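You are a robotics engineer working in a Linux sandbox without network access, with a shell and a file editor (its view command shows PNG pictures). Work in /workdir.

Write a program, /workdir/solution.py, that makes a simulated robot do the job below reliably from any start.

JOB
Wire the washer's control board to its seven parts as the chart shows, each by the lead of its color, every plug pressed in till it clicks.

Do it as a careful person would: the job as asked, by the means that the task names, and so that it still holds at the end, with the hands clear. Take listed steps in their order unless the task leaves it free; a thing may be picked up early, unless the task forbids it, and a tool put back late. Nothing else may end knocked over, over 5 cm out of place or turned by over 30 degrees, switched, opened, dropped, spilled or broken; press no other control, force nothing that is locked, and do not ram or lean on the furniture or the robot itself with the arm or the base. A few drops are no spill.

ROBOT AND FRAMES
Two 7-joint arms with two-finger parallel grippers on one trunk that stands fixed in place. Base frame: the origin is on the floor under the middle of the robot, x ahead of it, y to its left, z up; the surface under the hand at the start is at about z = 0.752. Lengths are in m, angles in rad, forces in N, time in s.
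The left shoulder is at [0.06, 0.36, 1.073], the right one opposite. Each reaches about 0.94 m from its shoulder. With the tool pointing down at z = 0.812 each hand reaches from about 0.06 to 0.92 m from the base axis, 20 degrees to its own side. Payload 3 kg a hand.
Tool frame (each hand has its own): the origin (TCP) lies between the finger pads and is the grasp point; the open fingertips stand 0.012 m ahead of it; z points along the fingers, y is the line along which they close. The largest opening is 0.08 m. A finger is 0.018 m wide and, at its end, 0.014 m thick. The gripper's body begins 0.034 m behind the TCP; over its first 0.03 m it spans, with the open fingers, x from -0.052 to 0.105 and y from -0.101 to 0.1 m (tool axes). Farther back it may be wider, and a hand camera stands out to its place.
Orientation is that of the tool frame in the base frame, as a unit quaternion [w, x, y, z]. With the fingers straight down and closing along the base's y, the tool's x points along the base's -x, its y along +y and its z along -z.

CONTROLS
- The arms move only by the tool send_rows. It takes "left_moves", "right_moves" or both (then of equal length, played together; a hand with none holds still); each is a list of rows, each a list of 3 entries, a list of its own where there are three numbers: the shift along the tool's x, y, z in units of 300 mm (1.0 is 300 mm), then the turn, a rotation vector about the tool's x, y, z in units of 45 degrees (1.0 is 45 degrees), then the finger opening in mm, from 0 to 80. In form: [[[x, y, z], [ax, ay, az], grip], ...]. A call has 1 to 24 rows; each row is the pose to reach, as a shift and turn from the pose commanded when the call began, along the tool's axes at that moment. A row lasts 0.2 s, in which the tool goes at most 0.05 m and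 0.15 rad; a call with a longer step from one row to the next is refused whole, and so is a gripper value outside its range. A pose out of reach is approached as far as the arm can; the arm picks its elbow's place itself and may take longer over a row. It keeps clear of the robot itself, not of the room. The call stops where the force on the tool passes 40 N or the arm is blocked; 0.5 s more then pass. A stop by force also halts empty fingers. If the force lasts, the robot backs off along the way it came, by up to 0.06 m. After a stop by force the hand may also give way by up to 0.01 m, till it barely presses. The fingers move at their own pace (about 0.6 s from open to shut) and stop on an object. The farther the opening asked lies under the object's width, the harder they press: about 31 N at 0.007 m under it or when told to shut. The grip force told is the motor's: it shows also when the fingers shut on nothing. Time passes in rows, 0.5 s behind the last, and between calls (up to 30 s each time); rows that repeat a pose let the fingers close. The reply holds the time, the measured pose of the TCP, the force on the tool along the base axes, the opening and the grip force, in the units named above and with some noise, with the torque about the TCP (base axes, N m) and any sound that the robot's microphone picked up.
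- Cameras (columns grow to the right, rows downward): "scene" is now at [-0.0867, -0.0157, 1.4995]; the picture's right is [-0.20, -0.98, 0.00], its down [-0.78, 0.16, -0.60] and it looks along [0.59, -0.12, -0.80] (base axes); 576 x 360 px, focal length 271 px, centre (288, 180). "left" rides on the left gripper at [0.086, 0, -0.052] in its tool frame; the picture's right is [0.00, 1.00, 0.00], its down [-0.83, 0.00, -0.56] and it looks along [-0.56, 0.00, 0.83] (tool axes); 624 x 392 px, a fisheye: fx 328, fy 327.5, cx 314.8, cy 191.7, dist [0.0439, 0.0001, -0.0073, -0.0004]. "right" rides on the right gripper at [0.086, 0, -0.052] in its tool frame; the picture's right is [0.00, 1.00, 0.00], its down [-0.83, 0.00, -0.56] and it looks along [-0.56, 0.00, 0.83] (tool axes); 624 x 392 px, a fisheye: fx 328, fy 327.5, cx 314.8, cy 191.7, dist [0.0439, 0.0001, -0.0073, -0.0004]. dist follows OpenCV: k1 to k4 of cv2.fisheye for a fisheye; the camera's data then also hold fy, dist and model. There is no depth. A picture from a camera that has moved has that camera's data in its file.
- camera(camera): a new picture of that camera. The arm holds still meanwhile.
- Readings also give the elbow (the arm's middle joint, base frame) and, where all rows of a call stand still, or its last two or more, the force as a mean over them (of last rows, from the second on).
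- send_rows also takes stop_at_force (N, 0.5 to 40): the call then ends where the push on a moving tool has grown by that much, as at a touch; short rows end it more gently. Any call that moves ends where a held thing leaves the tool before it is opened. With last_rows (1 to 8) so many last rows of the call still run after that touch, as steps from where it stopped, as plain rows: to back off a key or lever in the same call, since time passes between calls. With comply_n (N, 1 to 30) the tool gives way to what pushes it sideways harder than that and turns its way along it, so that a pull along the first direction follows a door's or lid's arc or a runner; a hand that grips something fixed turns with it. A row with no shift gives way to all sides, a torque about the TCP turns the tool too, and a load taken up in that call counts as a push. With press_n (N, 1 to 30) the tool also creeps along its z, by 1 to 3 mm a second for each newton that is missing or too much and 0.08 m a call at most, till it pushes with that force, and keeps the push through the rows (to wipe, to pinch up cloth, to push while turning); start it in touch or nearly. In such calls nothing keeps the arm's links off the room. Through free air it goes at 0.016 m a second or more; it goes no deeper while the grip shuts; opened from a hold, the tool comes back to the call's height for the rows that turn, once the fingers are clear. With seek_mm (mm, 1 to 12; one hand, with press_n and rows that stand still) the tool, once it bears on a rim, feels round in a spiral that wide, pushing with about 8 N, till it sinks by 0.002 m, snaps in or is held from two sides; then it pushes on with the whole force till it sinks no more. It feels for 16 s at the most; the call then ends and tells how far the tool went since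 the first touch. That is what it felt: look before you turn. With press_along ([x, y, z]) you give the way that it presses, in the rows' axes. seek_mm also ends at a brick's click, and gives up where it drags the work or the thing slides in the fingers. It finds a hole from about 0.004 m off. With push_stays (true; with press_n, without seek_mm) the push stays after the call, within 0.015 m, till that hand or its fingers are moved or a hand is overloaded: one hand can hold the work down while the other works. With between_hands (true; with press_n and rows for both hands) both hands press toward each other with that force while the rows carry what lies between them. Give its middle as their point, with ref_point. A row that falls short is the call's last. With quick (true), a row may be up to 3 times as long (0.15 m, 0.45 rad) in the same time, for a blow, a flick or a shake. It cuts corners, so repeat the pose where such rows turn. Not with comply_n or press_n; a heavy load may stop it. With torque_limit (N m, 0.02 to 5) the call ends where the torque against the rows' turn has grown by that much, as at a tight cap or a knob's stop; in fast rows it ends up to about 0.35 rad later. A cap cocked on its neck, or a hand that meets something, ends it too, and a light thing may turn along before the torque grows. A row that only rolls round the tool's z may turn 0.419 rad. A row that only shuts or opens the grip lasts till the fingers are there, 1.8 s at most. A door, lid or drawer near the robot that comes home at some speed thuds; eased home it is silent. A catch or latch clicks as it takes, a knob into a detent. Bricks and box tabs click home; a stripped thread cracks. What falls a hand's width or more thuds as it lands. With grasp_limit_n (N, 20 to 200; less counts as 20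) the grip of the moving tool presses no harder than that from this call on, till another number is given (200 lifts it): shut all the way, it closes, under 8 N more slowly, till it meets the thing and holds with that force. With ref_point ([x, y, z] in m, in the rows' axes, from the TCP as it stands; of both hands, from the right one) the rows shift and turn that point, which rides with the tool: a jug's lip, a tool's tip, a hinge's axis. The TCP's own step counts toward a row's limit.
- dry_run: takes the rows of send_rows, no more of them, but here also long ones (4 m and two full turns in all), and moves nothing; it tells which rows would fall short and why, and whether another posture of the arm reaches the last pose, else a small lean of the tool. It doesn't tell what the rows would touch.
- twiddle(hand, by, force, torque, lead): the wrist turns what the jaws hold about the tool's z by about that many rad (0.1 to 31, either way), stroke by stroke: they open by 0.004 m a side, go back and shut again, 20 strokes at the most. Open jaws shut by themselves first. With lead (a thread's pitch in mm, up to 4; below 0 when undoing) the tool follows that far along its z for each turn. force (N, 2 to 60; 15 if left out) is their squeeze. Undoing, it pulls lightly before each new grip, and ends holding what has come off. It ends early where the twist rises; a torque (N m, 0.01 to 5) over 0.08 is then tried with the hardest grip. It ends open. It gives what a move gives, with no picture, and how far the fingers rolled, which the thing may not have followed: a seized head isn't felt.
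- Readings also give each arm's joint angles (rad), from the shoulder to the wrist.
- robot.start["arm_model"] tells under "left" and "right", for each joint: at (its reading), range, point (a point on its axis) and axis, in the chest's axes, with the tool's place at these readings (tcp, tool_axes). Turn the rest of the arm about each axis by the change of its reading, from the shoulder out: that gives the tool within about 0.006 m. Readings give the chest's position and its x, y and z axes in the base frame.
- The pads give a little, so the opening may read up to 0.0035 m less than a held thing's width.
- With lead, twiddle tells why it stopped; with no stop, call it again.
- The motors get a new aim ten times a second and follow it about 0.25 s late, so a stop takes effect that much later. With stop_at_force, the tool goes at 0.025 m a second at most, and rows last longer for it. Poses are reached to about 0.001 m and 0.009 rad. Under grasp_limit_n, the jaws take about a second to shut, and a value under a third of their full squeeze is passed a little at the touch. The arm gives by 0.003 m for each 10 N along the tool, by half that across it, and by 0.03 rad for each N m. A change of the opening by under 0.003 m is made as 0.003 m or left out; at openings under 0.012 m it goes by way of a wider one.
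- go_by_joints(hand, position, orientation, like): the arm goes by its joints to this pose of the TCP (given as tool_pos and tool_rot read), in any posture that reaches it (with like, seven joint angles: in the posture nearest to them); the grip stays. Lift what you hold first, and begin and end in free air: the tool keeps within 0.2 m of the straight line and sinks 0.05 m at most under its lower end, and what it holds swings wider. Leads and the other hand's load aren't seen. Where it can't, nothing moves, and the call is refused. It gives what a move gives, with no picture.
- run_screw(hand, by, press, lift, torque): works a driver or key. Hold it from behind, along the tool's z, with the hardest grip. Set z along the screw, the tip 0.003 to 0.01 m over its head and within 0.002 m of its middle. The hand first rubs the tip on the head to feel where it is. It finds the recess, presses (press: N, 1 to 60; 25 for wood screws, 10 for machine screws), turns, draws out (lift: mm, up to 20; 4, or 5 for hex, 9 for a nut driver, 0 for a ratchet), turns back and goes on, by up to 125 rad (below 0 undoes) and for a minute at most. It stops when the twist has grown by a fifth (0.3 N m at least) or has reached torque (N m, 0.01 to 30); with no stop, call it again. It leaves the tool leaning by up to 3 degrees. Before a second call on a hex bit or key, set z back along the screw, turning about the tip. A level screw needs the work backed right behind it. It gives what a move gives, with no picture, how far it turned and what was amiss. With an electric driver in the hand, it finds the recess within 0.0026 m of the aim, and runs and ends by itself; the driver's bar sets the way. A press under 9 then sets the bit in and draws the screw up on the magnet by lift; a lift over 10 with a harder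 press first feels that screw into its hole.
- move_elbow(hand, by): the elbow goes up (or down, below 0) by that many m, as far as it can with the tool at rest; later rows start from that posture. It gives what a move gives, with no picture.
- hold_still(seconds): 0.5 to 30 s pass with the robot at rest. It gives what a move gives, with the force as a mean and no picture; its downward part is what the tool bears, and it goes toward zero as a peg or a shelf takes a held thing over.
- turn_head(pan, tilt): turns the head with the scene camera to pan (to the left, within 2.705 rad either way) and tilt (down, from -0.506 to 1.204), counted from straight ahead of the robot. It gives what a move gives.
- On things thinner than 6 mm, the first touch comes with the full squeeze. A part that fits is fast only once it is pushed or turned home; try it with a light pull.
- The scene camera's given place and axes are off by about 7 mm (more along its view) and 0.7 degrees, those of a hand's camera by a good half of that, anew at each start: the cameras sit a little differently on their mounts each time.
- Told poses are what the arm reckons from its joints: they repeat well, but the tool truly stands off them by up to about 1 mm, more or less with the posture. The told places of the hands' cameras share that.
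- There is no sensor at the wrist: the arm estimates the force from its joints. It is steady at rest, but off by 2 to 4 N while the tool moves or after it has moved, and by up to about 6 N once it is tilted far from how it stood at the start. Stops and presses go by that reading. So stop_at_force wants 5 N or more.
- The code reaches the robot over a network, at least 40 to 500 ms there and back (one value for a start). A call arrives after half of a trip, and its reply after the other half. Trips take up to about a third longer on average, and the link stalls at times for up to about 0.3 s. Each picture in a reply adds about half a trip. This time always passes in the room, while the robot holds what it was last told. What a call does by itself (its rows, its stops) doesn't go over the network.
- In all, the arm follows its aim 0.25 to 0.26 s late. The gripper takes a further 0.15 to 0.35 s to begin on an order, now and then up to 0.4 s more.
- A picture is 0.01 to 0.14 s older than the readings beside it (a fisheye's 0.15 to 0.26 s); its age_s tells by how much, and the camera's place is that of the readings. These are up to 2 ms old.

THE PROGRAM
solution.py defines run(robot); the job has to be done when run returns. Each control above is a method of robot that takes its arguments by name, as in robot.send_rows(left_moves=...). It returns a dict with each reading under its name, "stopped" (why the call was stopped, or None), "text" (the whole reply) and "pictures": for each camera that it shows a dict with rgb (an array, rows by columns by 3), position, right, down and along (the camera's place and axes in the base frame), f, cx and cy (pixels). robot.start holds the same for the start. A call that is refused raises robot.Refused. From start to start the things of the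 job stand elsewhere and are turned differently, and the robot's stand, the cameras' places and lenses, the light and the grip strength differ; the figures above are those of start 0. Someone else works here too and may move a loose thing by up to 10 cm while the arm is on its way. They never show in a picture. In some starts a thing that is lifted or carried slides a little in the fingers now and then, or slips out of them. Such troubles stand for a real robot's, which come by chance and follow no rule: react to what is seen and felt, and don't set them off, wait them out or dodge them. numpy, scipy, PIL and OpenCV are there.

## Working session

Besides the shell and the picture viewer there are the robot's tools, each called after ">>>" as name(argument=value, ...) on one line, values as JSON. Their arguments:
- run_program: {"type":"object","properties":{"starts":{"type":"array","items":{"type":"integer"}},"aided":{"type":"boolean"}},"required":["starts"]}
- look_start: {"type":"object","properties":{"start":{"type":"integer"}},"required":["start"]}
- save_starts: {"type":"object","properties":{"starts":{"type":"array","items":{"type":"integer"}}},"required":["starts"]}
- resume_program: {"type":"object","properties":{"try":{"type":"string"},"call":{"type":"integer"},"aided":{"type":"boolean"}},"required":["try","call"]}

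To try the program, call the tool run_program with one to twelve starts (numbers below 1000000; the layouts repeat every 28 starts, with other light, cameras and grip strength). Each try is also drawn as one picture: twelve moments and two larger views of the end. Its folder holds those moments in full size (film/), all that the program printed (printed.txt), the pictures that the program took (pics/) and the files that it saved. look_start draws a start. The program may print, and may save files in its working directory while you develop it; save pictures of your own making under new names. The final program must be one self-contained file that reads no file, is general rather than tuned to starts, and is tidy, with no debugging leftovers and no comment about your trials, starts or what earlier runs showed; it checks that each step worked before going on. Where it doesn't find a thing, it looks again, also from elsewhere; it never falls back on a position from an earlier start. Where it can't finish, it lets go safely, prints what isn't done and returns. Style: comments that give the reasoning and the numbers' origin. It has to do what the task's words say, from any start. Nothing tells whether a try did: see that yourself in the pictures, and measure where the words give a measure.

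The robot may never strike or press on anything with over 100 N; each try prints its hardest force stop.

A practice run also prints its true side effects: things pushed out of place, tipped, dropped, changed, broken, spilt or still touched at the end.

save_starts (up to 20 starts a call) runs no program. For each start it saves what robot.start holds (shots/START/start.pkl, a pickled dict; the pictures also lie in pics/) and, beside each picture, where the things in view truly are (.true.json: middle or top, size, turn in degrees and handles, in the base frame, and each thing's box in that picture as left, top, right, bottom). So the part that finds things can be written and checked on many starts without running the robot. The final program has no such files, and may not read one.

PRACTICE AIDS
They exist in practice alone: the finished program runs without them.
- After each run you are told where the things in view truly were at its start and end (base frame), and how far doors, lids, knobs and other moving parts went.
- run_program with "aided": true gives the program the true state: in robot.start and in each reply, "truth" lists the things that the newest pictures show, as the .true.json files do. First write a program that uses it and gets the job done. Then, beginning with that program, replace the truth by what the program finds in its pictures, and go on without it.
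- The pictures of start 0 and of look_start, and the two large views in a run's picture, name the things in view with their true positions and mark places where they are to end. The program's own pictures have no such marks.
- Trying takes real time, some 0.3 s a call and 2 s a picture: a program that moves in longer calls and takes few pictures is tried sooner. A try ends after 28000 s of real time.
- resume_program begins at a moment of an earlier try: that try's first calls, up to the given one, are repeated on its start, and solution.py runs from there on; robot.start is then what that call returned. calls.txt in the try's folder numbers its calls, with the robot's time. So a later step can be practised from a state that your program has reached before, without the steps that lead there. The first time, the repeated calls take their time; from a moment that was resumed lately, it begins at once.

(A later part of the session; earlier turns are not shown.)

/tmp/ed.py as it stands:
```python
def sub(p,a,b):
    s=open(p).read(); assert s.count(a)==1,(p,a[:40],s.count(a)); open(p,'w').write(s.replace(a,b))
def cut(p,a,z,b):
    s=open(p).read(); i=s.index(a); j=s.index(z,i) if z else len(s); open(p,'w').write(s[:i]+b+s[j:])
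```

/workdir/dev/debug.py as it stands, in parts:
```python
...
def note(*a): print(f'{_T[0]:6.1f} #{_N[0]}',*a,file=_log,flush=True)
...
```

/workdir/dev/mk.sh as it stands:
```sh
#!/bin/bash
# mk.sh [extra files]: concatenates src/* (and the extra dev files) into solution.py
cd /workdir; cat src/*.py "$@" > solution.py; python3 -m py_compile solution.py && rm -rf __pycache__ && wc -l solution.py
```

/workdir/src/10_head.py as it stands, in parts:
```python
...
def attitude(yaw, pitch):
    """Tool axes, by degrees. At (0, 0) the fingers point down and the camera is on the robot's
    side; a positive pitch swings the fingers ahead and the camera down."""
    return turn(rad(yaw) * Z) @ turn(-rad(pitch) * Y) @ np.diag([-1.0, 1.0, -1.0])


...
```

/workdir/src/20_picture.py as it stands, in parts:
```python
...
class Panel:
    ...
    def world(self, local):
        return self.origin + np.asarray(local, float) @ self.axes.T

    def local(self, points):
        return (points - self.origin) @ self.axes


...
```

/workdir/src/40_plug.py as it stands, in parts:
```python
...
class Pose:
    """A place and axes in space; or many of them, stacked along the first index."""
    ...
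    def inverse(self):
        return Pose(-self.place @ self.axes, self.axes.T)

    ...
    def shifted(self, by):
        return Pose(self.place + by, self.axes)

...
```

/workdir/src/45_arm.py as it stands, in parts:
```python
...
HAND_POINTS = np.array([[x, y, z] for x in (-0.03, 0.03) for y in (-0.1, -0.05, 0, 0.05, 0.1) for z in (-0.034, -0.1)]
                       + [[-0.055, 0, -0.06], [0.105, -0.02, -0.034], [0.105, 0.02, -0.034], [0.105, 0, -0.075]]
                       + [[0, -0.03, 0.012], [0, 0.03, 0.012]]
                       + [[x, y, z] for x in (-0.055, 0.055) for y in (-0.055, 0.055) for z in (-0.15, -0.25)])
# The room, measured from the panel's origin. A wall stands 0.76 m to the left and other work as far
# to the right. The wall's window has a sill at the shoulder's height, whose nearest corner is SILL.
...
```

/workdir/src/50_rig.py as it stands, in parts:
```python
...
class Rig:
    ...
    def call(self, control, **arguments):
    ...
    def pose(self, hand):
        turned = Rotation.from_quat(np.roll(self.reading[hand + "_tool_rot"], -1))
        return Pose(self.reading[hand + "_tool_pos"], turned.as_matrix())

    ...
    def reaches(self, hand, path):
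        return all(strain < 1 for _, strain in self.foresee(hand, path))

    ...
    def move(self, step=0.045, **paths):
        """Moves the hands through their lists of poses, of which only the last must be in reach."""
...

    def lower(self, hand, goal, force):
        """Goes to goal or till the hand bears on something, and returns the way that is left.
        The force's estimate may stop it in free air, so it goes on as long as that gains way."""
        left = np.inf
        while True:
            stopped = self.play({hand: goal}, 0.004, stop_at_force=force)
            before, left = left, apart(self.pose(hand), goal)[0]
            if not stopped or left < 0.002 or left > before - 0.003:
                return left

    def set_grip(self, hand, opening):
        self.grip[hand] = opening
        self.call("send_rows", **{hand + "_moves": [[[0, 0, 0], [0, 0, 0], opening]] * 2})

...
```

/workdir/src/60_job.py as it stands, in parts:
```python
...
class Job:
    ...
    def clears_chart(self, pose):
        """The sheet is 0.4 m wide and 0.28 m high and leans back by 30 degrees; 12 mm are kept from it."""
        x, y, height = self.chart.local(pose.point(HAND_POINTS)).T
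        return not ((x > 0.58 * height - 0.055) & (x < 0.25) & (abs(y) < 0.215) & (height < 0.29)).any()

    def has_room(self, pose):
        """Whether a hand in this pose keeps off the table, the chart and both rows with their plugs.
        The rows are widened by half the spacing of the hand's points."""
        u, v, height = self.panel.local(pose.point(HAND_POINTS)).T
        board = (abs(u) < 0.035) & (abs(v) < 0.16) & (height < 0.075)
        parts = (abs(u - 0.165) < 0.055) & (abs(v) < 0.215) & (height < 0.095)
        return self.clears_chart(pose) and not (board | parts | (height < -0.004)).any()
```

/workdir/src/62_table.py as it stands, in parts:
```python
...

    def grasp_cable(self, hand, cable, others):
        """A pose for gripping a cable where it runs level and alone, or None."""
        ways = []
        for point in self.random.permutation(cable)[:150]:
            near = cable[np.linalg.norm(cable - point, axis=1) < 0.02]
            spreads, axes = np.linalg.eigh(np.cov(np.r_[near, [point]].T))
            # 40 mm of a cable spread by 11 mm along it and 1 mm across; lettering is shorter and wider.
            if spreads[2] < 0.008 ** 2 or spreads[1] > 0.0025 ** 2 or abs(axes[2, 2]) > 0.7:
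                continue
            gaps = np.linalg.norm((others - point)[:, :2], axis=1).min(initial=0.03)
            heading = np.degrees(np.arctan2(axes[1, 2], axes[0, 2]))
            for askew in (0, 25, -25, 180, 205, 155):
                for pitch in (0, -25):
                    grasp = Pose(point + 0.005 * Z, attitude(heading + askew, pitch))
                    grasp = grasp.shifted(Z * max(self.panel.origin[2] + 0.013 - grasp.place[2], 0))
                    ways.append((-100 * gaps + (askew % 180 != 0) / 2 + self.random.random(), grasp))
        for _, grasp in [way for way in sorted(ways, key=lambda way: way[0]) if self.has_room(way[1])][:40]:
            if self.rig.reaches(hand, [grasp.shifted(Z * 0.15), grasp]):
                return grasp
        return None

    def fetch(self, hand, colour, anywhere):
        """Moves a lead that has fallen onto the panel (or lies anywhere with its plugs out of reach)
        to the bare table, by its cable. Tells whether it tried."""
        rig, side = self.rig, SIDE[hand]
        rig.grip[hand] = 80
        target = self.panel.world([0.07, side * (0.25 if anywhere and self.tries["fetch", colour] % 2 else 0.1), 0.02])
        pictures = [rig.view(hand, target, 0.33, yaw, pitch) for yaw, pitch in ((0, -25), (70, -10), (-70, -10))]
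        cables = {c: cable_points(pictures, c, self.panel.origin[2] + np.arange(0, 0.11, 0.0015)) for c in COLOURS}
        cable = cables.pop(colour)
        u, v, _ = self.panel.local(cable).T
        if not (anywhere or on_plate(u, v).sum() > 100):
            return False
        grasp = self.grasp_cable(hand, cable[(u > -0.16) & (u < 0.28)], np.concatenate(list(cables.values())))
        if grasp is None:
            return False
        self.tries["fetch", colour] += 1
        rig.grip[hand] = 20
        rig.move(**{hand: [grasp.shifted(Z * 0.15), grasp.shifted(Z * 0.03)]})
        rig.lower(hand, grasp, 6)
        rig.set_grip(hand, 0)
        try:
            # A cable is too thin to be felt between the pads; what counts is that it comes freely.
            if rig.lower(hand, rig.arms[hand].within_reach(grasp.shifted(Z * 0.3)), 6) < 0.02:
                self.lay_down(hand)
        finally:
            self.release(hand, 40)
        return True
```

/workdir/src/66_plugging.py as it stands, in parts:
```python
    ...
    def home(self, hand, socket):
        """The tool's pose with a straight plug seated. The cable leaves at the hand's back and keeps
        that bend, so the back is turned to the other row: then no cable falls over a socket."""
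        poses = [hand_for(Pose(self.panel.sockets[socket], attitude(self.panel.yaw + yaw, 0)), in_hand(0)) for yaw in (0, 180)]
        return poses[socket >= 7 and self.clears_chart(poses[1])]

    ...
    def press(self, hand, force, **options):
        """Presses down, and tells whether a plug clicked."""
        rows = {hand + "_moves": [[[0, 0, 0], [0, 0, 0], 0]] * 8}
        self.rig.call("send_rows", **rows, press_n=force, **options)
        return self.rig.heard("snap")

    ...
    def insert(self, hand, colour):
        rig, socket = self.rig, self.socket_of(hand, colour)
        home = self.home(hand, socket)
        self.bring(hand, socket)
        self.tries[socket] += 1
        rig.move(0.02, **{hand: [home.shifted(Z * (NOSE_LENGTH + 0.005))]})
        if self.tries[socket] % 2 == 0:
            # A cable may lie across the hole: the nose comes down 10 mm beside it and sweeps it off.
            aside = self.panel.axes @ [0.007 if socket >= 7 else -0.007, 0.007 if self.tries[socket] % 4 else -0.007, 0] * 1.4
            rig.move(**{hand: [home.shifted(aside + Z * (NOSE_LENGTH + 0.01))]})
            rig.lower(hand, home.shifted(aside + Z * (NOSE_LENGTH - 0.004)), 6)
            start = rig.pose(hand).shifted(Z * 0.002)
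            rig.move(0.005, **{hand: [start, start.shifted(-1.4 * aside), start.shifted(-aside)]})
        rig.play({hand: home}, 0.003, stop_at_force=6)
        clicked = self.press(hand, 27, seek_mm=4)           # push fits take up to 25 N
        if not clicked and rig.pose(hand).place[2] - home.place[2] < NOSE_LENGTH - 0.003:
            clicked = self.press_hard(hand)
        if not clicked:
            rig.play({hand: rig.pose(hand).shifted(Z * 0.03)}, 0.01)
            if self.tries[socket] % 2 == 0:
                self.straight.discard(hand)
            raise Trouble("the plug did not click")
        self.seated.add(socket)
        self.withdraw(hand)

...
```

View /workdir/v/a.png

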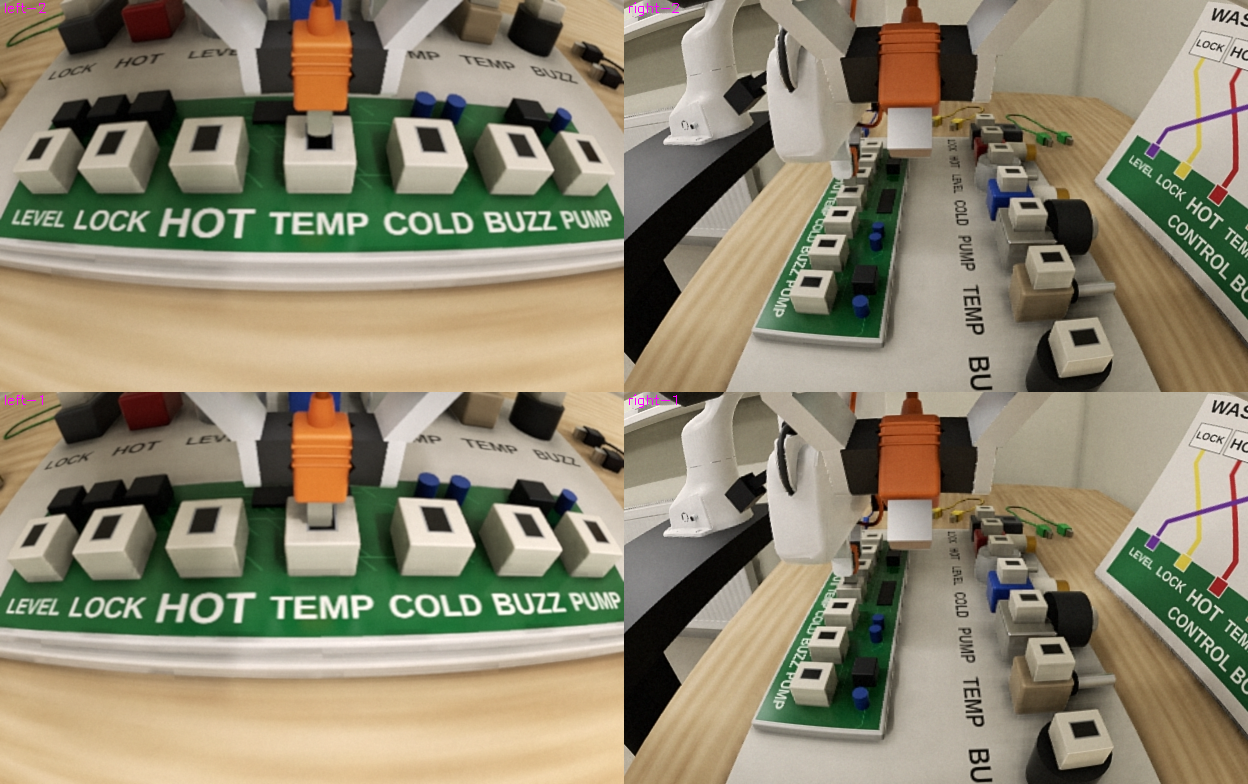

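```bash
cd /workdir && cat > /tmp/e.py <<'E'
exec(open('/workdir/dev/ed.py').read())
cut('src/60_job.py','    def has_room(self',None,'''    def has_room(self, pose, margin=0.02):
        """Whether a hand in this pose keeps off the table, the chart, the sockets and their plugs."""
        # A socket with its part is up to 32 mm wide; a seated plug's boot ends 33 mm over it.
        corners = np.array([[x, y, z] for x in (-0.016, 0.016) for y in (-0.016, 0.016) for z in (0, -0.02)])
        posts = np.concatenate([*(self.panel.sockets[:, None] + corners), self.panel.sockets[list(self.seated)] + 0.033 * Z])
        posts = pose.inverse().point(posts)[:, None]
        struck = ((posts > HAND_BOXES[:, 0] - margin) & (posts < HAND_BOXES[:, 1] + margin)).all(-1).any()
        return not struck and self.clears_chart(pose) and self.panel.local(pose.point(HAND_POINTS))[:, 2].min() > -0.004
''')
sub('src/45_arm.py','''# The room, measured''','''# The same as boxes from corner to corner: the body, the camera with the box, and the fingers.
HAND_BOXES = np.array([[[-0.033, -0.102, -0.25], [0.033, 0.102, -0.034]], [[-0.053, -0.025, -0.25], [0.105, 0.025, -0.034]],
                       [[-0.01, -0.028, -0.034], [0.01, 0.028, 0.012]]])
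# The room, measured''')
cut('src/66_plugging.py','        rig.move(0.02, **{hand: [home.shifted(Z * (NOSE_LENGTH + 0.005))]})','        if not clicked and','''        rig.move(0.02, **{hand: [home.shifted(Z * (NOSE_LENGTH + 0.02))]})
        if self.tries[socket] % 2 == 0:
            # A cable may lie across the hole: the nose comes down 10 mm beside it and sweeps it off.
            aside = self.panel.axes @ [0.01 if socket >= 7 else -0.01, 0.01 if self.tries[socket] % 4 else -0.01, 0]
            rig.move(**{hand: [rig.pose(hand).shifted(aside)]})
            rig.lower(hand, home.shifted(aside + Z * (NOSE_LENGTH - 0.004)), 6)
            mouth = Pose(np.r_[home.place[:2], rig.pose(hand).place[2] + 0.002], home.axes)
            rig.move(0.005, **{hand: [mouth.shifted(aside), mouth.shifted(-0.4 * aside), mouth]})
        # Push fits take up to 25 N. Where the nose is held up over the mouth, something lies there.
        clicked = rig.lower(hand, home, 6, enough=NOSE_LENGTH) < NOSE_LENGTH + 0.004 and self.press(hand, 27, seek_mm=4)
''')
sub('src/50_rig.py','def lower(self, hand, goal, force):','def lower(self, hand, goal, force, enough=0.002):')
sub('src/50_rig.py','or left < 0.002 or','or left < enough or')
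cut('src/62_table.py','    def grasp_cable','    def fetch','''    def grasp_cable(self, hand, cable, others):
        """A pose for gripping a cable where it runs level and alone, or None."""
        ways = []
        for point in self.random.permutation(cable)[:200]:
            near = np.linalg.norm(cable - point, axis=1)
            middle = cable[near < 0.008].mean(0)
            spreads, axes = np.linalg.eigh(np.cov(np.r_[cable[near < 0.02], [point]][:, :2].T))
            # 40 mm of a cable spread by 11 mm along it and 1 mm across; lettering is shorter and wider.
            if spreads[1] < 0.008 ** 2 or spreads[0] > 0.002 ** 2:
                continue
            gap = np.linalg.norm((others - middle)[:, :2], axis=1).min(initial=0.03)
            heading = np.degrees(np.arctan2(axes[1, 1], axes[0, 1]))
            for askew in (0, 20, -20, 40, -40):
                ways += [(-100 * gap + abs(askew) / 40 + self.random.random(), Pose(middle + 0.009 * Z, attitude(heading + askew + flip, pitch)))
                         for flip in (0, 180) for pitch in (0, -15)]
        for _, grasp in [way for way in sorted(ways, key=lambda way: way[0]) if self.has_room(way[1], 0.004)][:40]:
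            if self.rig.reaches(hand, [grasp.shifted(Z * 0.15), grasp]):
                return grasp.shifted(-0.004 * Z)
        return None

''')
E
python3 /tmp/e.py && cat > dev/e12.py <<'E'
# drop experiment: wires some leads, then lets leads fall over the panel
_pick=Job.pick; _D=[0]
def _pk(self,hand,*a):
    if _D[0]>=4: raise SystemExit
    _pick(self,hand,*a)
    if len(self.seated)==2 and _D[0]<4:
        _D[0]+=1; r=np.random.default_rng(int(self.rig.reading['time']*10))
        self.rig.move(.03,**{hand:[Pose(self.panel.world([r.uniform(.03,.1),SIDE[hand]*r.uniform(-.05,.24),r.uniform(.42,.5)]),attitude(r.uniform(-40,60),0))]})
        note('DROP'); self.rig.set_grip(hand,40); self.rig.call('hold_still',seconds=1); self.rig.set_grip(hand,0)
Job.pick=_pk
Job.must_stop=lambda self:self.rig.reading['time']>1000
_r3=run
def run(robot):
    with suppress(SystemExit): _r3(robot)
E
dev/mk.sh dev/debug.py dev/e12.py; python3 dev/mock.py "[(.405,-.15)]"
```

```text
1471 solution.py
[ 0.405 -0.15 ] out 0.714 sill 0.021 low 1.2 swings 84 calls 527 open []
```

>>> run_program(starts=[52,7,9,4], aided=true)

```text
start 52: the program ran to its end; ended at 821 s after 427 calls; force stops 0; side effects: none; picture: runs/025_start52/film.png
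truly, at the start (base frame, m): yellow lead middle [0.5, 0.259, 0.743]; yellow plug middle [0.478, 0.158, 0.748], turned -90.0 degrees; yellow plug middle [0.52, 0.158, 0.748], turned -88.0 degrees; red lead middle [0.481, -0.528, 0.743]; red plug middle [0.459, -0.426, 0.748], turned -92.0 degrees; red plug middle [0.501, -0.426, 0.748], turned -93.0 degrees; purple lead middle [0.293, -0.499, 0.743]; purple plug middle [0.316, -0.398, 0.748], turned -113.0 degrees; purple plug middle [0.355, -0.416, 0.748], turned -111.0 degrees; blue lead middle [0.335, 0.237, 0.743]; blue plug middle [0.309, 0.137, 0.748], turned -96.0 degrees; blue plug middle [0.351, 0.134, 0.748], turned -92.0 degrees; green lead middle [0.719, 0.191, 0.743]; green plug middle [0.662, 0.105, 0.748], turned -111.0 degrees; green plug middle [0.7, 0.089, 0.748], turned -115.0 degrees; orange lead middle [0.41, 0.269, 0.743]
truly, at the end (base frame, m): yellow lead middle [0.419, -0.582, 0.763]; yellow plug middle [0.403, -0.472, 0.751], turned 137.0 degrees; yellow plug middle [0.356, -0.649, 0.751], turned -126.0 degrees; red lead middle [0.481, -0.528, 0.743]; red plug middle [0.459, -0.426, 0.748], turned -92.0 degrees; red plug middle [0.501, -0.426, 0.748], turned -93.0 degrees; purple lead middle [0.293, -0.499, 0.743]; purple plug middle [0.316, -0.398, 0.748], turned -113.0 degrees; purple plug middle [0.355, -0.416, 0.748], turned -111.0 degrees; blue lead middle [0.483, 0.325, 0.754]; blue plug middle [0.486, 0.218, 0.748], turned -143.0 degrees; blue plug middle [0.521, 0.305, 0.748], turned -93.0 degrees; green lead middle [0.532, -0.085, 0.77]; green plug middle [0.492, -0.159, 0.763], turned -73.0 degrees; green plug middle [0.517, -0.183, 0.76], turned -14.0 degrees; orange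 lead middle [0.46, -0.236, 0.843]

start 7: the program ran to its end; ended at 698 s after 378 calls; force stops 0; side effects: none; picture: runs/025_start7/film.png
truly, at the start (base frame, m): yellow lead middle [0.73, 0.367, 0.743]; yellow plug middle [0.69, 0.271, 0.748], turned -100.0 degrees; yellow plug middle [0.732, 0.263, 0.748], turned -98.0 degrees; red lead middle [0.651, -0.404, 0.743]; red plug middle [0.619, -0.305, 0.748], turned -86.0 degrees; red plug middle [0.661, -0.3, 0.748], turned -87.0 degrees; purple lead middle [0.507, -0.261, 0.743]; purple plug middle [0.489, -0.159, 0.748], turned -92.0 degrees; purple plug middle [0.531, -0.16, 0.748], turned -89.0 degrees; blue lead middle [0.549, 0.376, 0.745]; blue plug middle [0.498, 0.285, 0.748], turned -103.0 degrees; blue plug middle [0.535, 0.274, 0.748], turned -107.0 degrees; green lead middle [0.869, 0.384, 0.743]; green plug middle [0.816, 0.295, 0.748], turned -108.0 degrees; green plug middle [0.856, 0.281, 0.748], turned -112.0 degrees; orange lead middle [0.575, 0.369, 0.745]
truly, at the end (base frame, m): yellow lead middle [0.665, 0.163, 0.806]; yellow plug middle [0.605, 0.084, 0.784], turned -180.0 degrees; yellow plug middle [0.76, 0.186, 0.804], turned 0.0 degrees; red lead middle [0.651, -0.404, 0.743]; red plug middle [0.619, -0.305, 0.748], turned -86.0 degrees; red plug middle [0.661, -0.3, 0.748], turned -87.0 degrees; purple lead middle [0.507, -0.261, 0.743]; purple plug middle [0.489, -0.159, 0.748], turned -92.0 degrees; purple plug middle [0.531, -0.16, 0.748], turned -89.0 degrees; blue lead middle [0.616, 0.474, 0.749]; blue plug middle [0.605, 0.404, 0.75], turned -66.0 degrees; blue plug middle [0.613, 0.374, 0.748], turned -54.0 degrees; green lead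 middle [0.591, 0.498, 0.747]; green plug middle [0.585, 0.569, 0.748], turned -130.0 degrees; green plug middle [0.546, 0.339, 0.748], turned -76.0 degrees; orange lead middle [0.579, 0.373, 0.743]

start 9: the program ran to its end; ended at 782 s after 378 calls; force stops 0; side effects: none; picture: runs/025_start9/film.png
truly, at the start (base frame, m): yellow lead middle [0.642, 0.315, 0.743]; yellow plug middle [0.595, 0.223, 0.748], turned -105.0 degrees; yellow plug middle [0.635, 0.212, 0.748], turned -103.0 degrees; red lead middle [0.57, -0.489, 0.743]; red plug middle [0.56, -0.386, 0.748], turned -99.0 degrees; red plug middle [0.602, -0.391, 0.748], turned -100.0 degrees; purple lead middle [0.459, -0.424, 0.743]; purple plug middle [0.399, -0.339, 0.748], turned -66.0 degrees; purple plug middle [0.437, -0.322, 0.748], turned -63.0 degrees; blue lead middle [0.391, 0.288, 0.743]; blue plug middle [0.399, 0.184, 0.748], turned -77.0 degrees; blue plug middle [0.439, 0.195, 0.748], turned -74.0 degrees; green lead middle [0.721, 0.315, 0.743]; green plug middle [0.699, 0.214, 0.748], turned -89.0 degrees; green plug middle [0.741, 0.213, 0.748], turned -93.0 degrees; orange lead middle [0.507, 0.319, 0.743]
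truly, at the end (base frame, m): yellow lead middle [0.504, 0.161, 0.752]; yellow plug middle [0.577, 0.094, 0.76], turned -77.0 degrees; yellow plug middle [0.597, 0.142, 0.755], turned -25.0 degrees; red lead middle [0.57, -0.489, 0.743]; red plug middle [0.56, -0.386, 0.748], turned -99.0 degrees; red plug middle [0.602, -0.391, 0.748], turned -102.0 degrees; purple lead middle [0.459, -0.424, 0.743]; purple plug middle [0.399, -0.339, 0.748], turned -66.0 degrees; purple plug middle [0.437, -0.322, 0.748], turned -63.0 degrees; blue lead middle [0.593, -0.613, 0.761]; blue plug middle [0.617, -0.528, 0.748], turned 171.0 degrees; blue plug middle [0.588, -0.564, 0.748], turned 122.0 degrees; green lead middle [0.572, 0.144, 0.761]; green plug middle [0.576, 0.063, 0.761], turned -43.0 degrees; green plug middle [0.609, 0.049, 0.76], turned 19.0 degrees; orange lead middle [0.562, -0.185, 0.832]

start 4: the program ran to its end; ended at 746 s after 386 calls; force stops 0; side effects: none; picture: runs/025_start4/film.png
truly, at the start (base frame, m): yellow lead middle [0.461, 0.43, 0.743]; yellow plug middle [0.442, 0.328, 0.748], turned -88.0 degrees; yellow plug middle [0.484, 0.329, 0.748], turned -86.0 degrees; red lead middle [0.39, -0.33, 0.743]; red plug middle [0.386, -0.226, 0.748], turned -101.0 degrees; red plug middle [0.427, -0.232, 0.748], turned -103.0 degrees; purple lead middle [0.309, -0.33, 0.743]; purple plug middle [0.295, -0.228, 0.748], turned -94.0 degrees; purple plug middle [0.337, -0.23, 0.748], turned -91.0 degrees; blue lead middle [0.324, 0.434, 0.744]; blue plug middle [0.265, 0.35, 0.748], turned -146.0 degrees; blue plug middle [0.303, 0.332, 0.748], turned -129.0 degrees; green lead middle [0.58, 0.415, 0.743]; green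 plug middle [0.532, 0.323, 0.748], turned -104.0 degrees; green plug middle [0.573, 0.311, 0.748], turned -108.0 degrees; orange lead middle [0.367, 0.438, 0.744]
truly, at the end (base frame, m): yellow lead middle [0.417, 0.212, 0.811]; yellow plug middle [0.355, 0.134, 0.784], turned -180.0 degrees; yellow plug middle [0.51, 0.236, 0.804], turned 0.0 degrees; red lead middle [0.39, -0.33, 0.743]; red plug middle [0.386, -0.226, 0.748], turned -101.0 degrees; red plug middle [0.427, -0.232, 0.748], turned -103.0 degrees; purple lead middle [0.309, -0.33, 0.743]; purple plug middle [0.295, -0.228, 0.748], turned -94.0 degrees; purple plug middle [0.337, -0.23, 0.748], turned -91.0 degrees; blue lead middle [0.427, 0.38, 0.773]; blue plug middle [0.408, 0.321, 0.751], turned -57.0 degrees; blue plug middle [0.442, 0.294, 0.748], turned -28.0 degrees; green lead middle [0.418, 0.493, 0.774]; green plug middle [0.417, 0.372, 0.749], turned -69.0 degrees; green plug middle [0.45, 0.605, 0.748], turned -97.0 degrees; orange lead middle [0.529, 0.136, 0.795]
```

```bash
cd /workdir && wc -l src/*
```

```text
   72 src/10_head.py
  176 src/20_picture.py
   24 src/30_colour.py
   34 src/35_chart.py
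  163 src/40_plug.py
   94 src/45_arm.py
  156 src/50_rig.py
   95 src/60_job.py
  157 src/62_table.py
   99 src/64_hands.py
  133 src/66_plugging.py
  140 src/68_order.py
 1343 total
```

```bash
cd /workdir && grep -E "DROP|fetch|cable|TROUBLE|lay_down" runs/025_start*/log.txt | cut -c1-220 | head -150
```

```text
runs/025_start4/log.txt: 321.9 #180 DROP
runs/025_start4/log.txt: 332.4 #186 fetch left orange False
runs/025_start4/log.txt: 343.4 #192    cable 4013 34952 (array([0.1054, 0.0877, 0.0275]), array([-0.9138, -0.4062,  0.    ]), array([ 0.,  0., -1.]))
runs/025_start4/log.txt: 380.9 #208 lay_down left
runs/025_start4/log.txt: 449.4 #243 DROP
runs/025_start4/log.txt: 460.1 #249 fetch left green False
runs/025_start4/log.txt: 471.1 #255    cable 21749 33282 (array([0.063 , 0.0561, 0.0306]), array([-0.8207, -0.5714,  0.    ]), array([ 0.,  0., -1.]))
runs/025_start4/log.txt: 510.9 #270 lay_down left
runs/025_start4/log.txt: 573.8 #301 DROP
runs/025_start4/log.txt: 584.1 #307 fetch left blue False
runs/025_start4/log.txt: 595.0 #313    cable 6164 41740 (array([0.1951, 0.1215, 0.0466]), array([-0.2027, -0.9792,  0.    ]), array([ 0.2534, -0.0525, -0.9659]))
runs/025_start4/log.txt: 625.6 #322 lay_down left
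runs/025_start4/log.txt: 688.6 #356 DROP
runs/025_start4/log.txt: 698.7 #362 fetch left blue False
runs/025_start4/log.txt: 709.7 #368    cable 3503 39827 None
runs/025_start4/log.txt: 714.6 #370 fetch right blue False
runs/025_start4/log.txt: 726.8 #376    cable 1137 32114 None
runs/025_start52/log.txt: 308.4 #171 DROP
runs/025_start52/log.txt: 320.3 #178 fetch left yellow False
runs/025_start52/log.txt: 332.7 #184    cable 8778 41977 (array([0.0592, 0.2226, 0.0444]), array([0.845 , 0.5348, 0.    ]), array([-0.1384,  0.2187, -0.9659]))
runs/025_start52/log.txt: 358.9 #192 lay_down left
runs/025_start52/log.txt: 407.6 #220  TROUBLE in pick : stopped in row 7 (left hand): the held thing left the tool; the commanded pose is now the measured one
runs/025_start52/log.txt: 415.5 #224 fetch left blue False
runs/025_start52/log.txt: 426.4 #230    cable 275 37844 (array([ 0.034 , -0.069 ,  0.0241]), array([0.6633, 0.7483, 0.    ]), array([ 0.,  0., -1.]))
runs/025_start52/log.txt: 490.8 #263 DROP
runs/025_start52/log.txt: 501.8 #269 fetch left blue False
runs/025_start52/log.txt: 512.9 #275    cable 5479 34110 (array([ 0.1142, -0.0057,  0.0417]), array([ 0.4565, -0.8897,  0.    ]), array([ 0.,  0., -1.]))
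runs/025_start52/log.txt: 540.4 #283 lay_down left
runs/025_start52/log.txt: 608.5 #321 DROP
runs/025_start52/log.txt: 622.4 #329 fetch left yellow False
runs/025_start52/log.txt: 633.5 #335    cable 4434 41085 None
runs/025_start52/log.txt: 639.2 #338 fetch right yellow False
runs/025_start52/log.txt: 653.1 #347    cable 15043 63096 (array([ 0.0722, -0.0967,  0.052 ]), array([0.4481, 0.894 , 0.    ]), array([ 0.,  0., -1.]))
runs/025_start52/log.txt: 680.1 #355 lay_down right
runs/025_start52/log.txt: 741.2 #387 DROP
runs/025_start52/log.txt: 755.9 #396 fetch left green False
runs/025_start52/log.txt: 767.1 #402    cable 71694 11356 (array([0.0426, 0.1239, 0.0586]), array([ 1.   , -0.008,  0.   ]), array([ 0.,  0., -1.]))
runs/025_start52/log.txt: 793.6 #410 lay_down left
runs/025_start7/log.txt: 266.4 #159 DROP
runs/025_start7/log.txt: 276.3 #165 fetch left green False
runs/025_start7/log.txt: 287.1 #171    cable 12618 17511 (array([0.1084, 0.2909, 0.008 ]), array([-0.9674,  0.2531,  0.    ]), array([ 0.,  0., -1.]))
runs/025_start7/log.txt: 316.7 #180 lay_down left
runs/025_start7/log.txt: 377.0 #213 DROP
runs/025_start7/log.txt: 387.1 #219 fetch left blue False
runs/025_start7/log.txt: 398.0 #225    cable 4837 32979 (array([0.0951, 0.0755, 0.0249]), array([0.7123, 0.7018, 0.    ]), array([ 0.,  0., -1.]))
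runs/025_start7/log.txt: 423.7 #233 lay_down left
runs/025_start7/log.txt: 467.5 #260  TROUBLE in take : something lies in the fingers' way
runs/025_start7/log.txt: 467.5 #260  TROUBLE in pick : something lies in the fingers' way
runs/025_start7/log.txt: 506.9 #283 DROP
runs/025_start7/log.txt: 517.0 #289 fetch left blue False
runs/025_start7/log.txt: 527.8 #295    cable 7110 37369 (array([0.1241, 0.224 , 0.0553]), array([-0.246 , -0.9693,  0.    ]), array([ 0.,  0., -1.]))
runs/025_start7/log.txt: 556.1 #303 lay_down left
runs/025_start7/log.txt: 613.7 #335 DROP
runs/025_start7/log.txt: 624.3 #341 fetch left green False
runs/025_start7/log.txt: 635.2 #347    cable 14493 21124 (array([0.042 , 0.0989, 0.0605]), array([0.9998, 0.0183, 0.    ]), array([ 0.,  0., -1.]))
runs/025_start7/log.txt: 660.9 #355 lay_down left
runs/025_start9/log.txt: 327.9 #175 DROP
runs/025_start9/log.txt: 339.0 #181 fetch left yellow False
runs/025_start9/log.txt: 356.3 #191    cable 2158 77758 None
runs/025_start9/log.txt: 362.3 #193 fetch right yellow False
runs/025_start9/log.txt: 422.2 #223 DROP
runs/025_start9/log.txt: 433.5 #229 fetch left green False
runs/025_start9/log.txt: 446.9 #235    cable 71734 15269 (array([0.0412, 0.1162, 0.071 ]), array([-0.9998,  0.0213,  0.    ]), array([-0.0055, -0.2588, -0.9659]))
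runs/025_start9/log.txt: 478.7 #244 lay_down left
runs/025_start9/log.txt: 547.2 #275 DROP
runs/025_start9/log.txt: 559.1 #281 fetch left blue False
runs/025_start9/log.txt: 571.6 #287    cable 5855 93418 None
runs/025_start9/log.txt: 578.9 #289 fetch right blue False
runs/025_start9/log.txt: 590.1 #295    cable 4073 72418 (array([ 0.195 , -0.1433,  0.0904]), array([0.7228, 0.691 , 0.    ]), array([ 0.,  0., -1.]))
runs/025_start9/log.txt: 617.9 #303 lay_down right
runs/025_start9/log.txt: 665.9 #326  TROUBLE in take : the fingers did not close on the plug alone
runs/025_start9/log.txt: 665.9 #326  TROUBLE in pick : the fingers did not close on the plug alone
runs/025_start9/log.txt: 702.6 #343 DROP
runs/025_start9/log.txt: 713.3 #349 fetch left yellow False
runs/025_start9/log.txt: 726.5 #355    cable 3364 86923 (array([-0.0068,  0.2306,  0.0146]), array([0.1734, 0.9849, 0.    ]), array([-0.2549,  0.0449, -0.9659]))
runs/025_start9/log.txt: 755.3 #364 lay_down left
```

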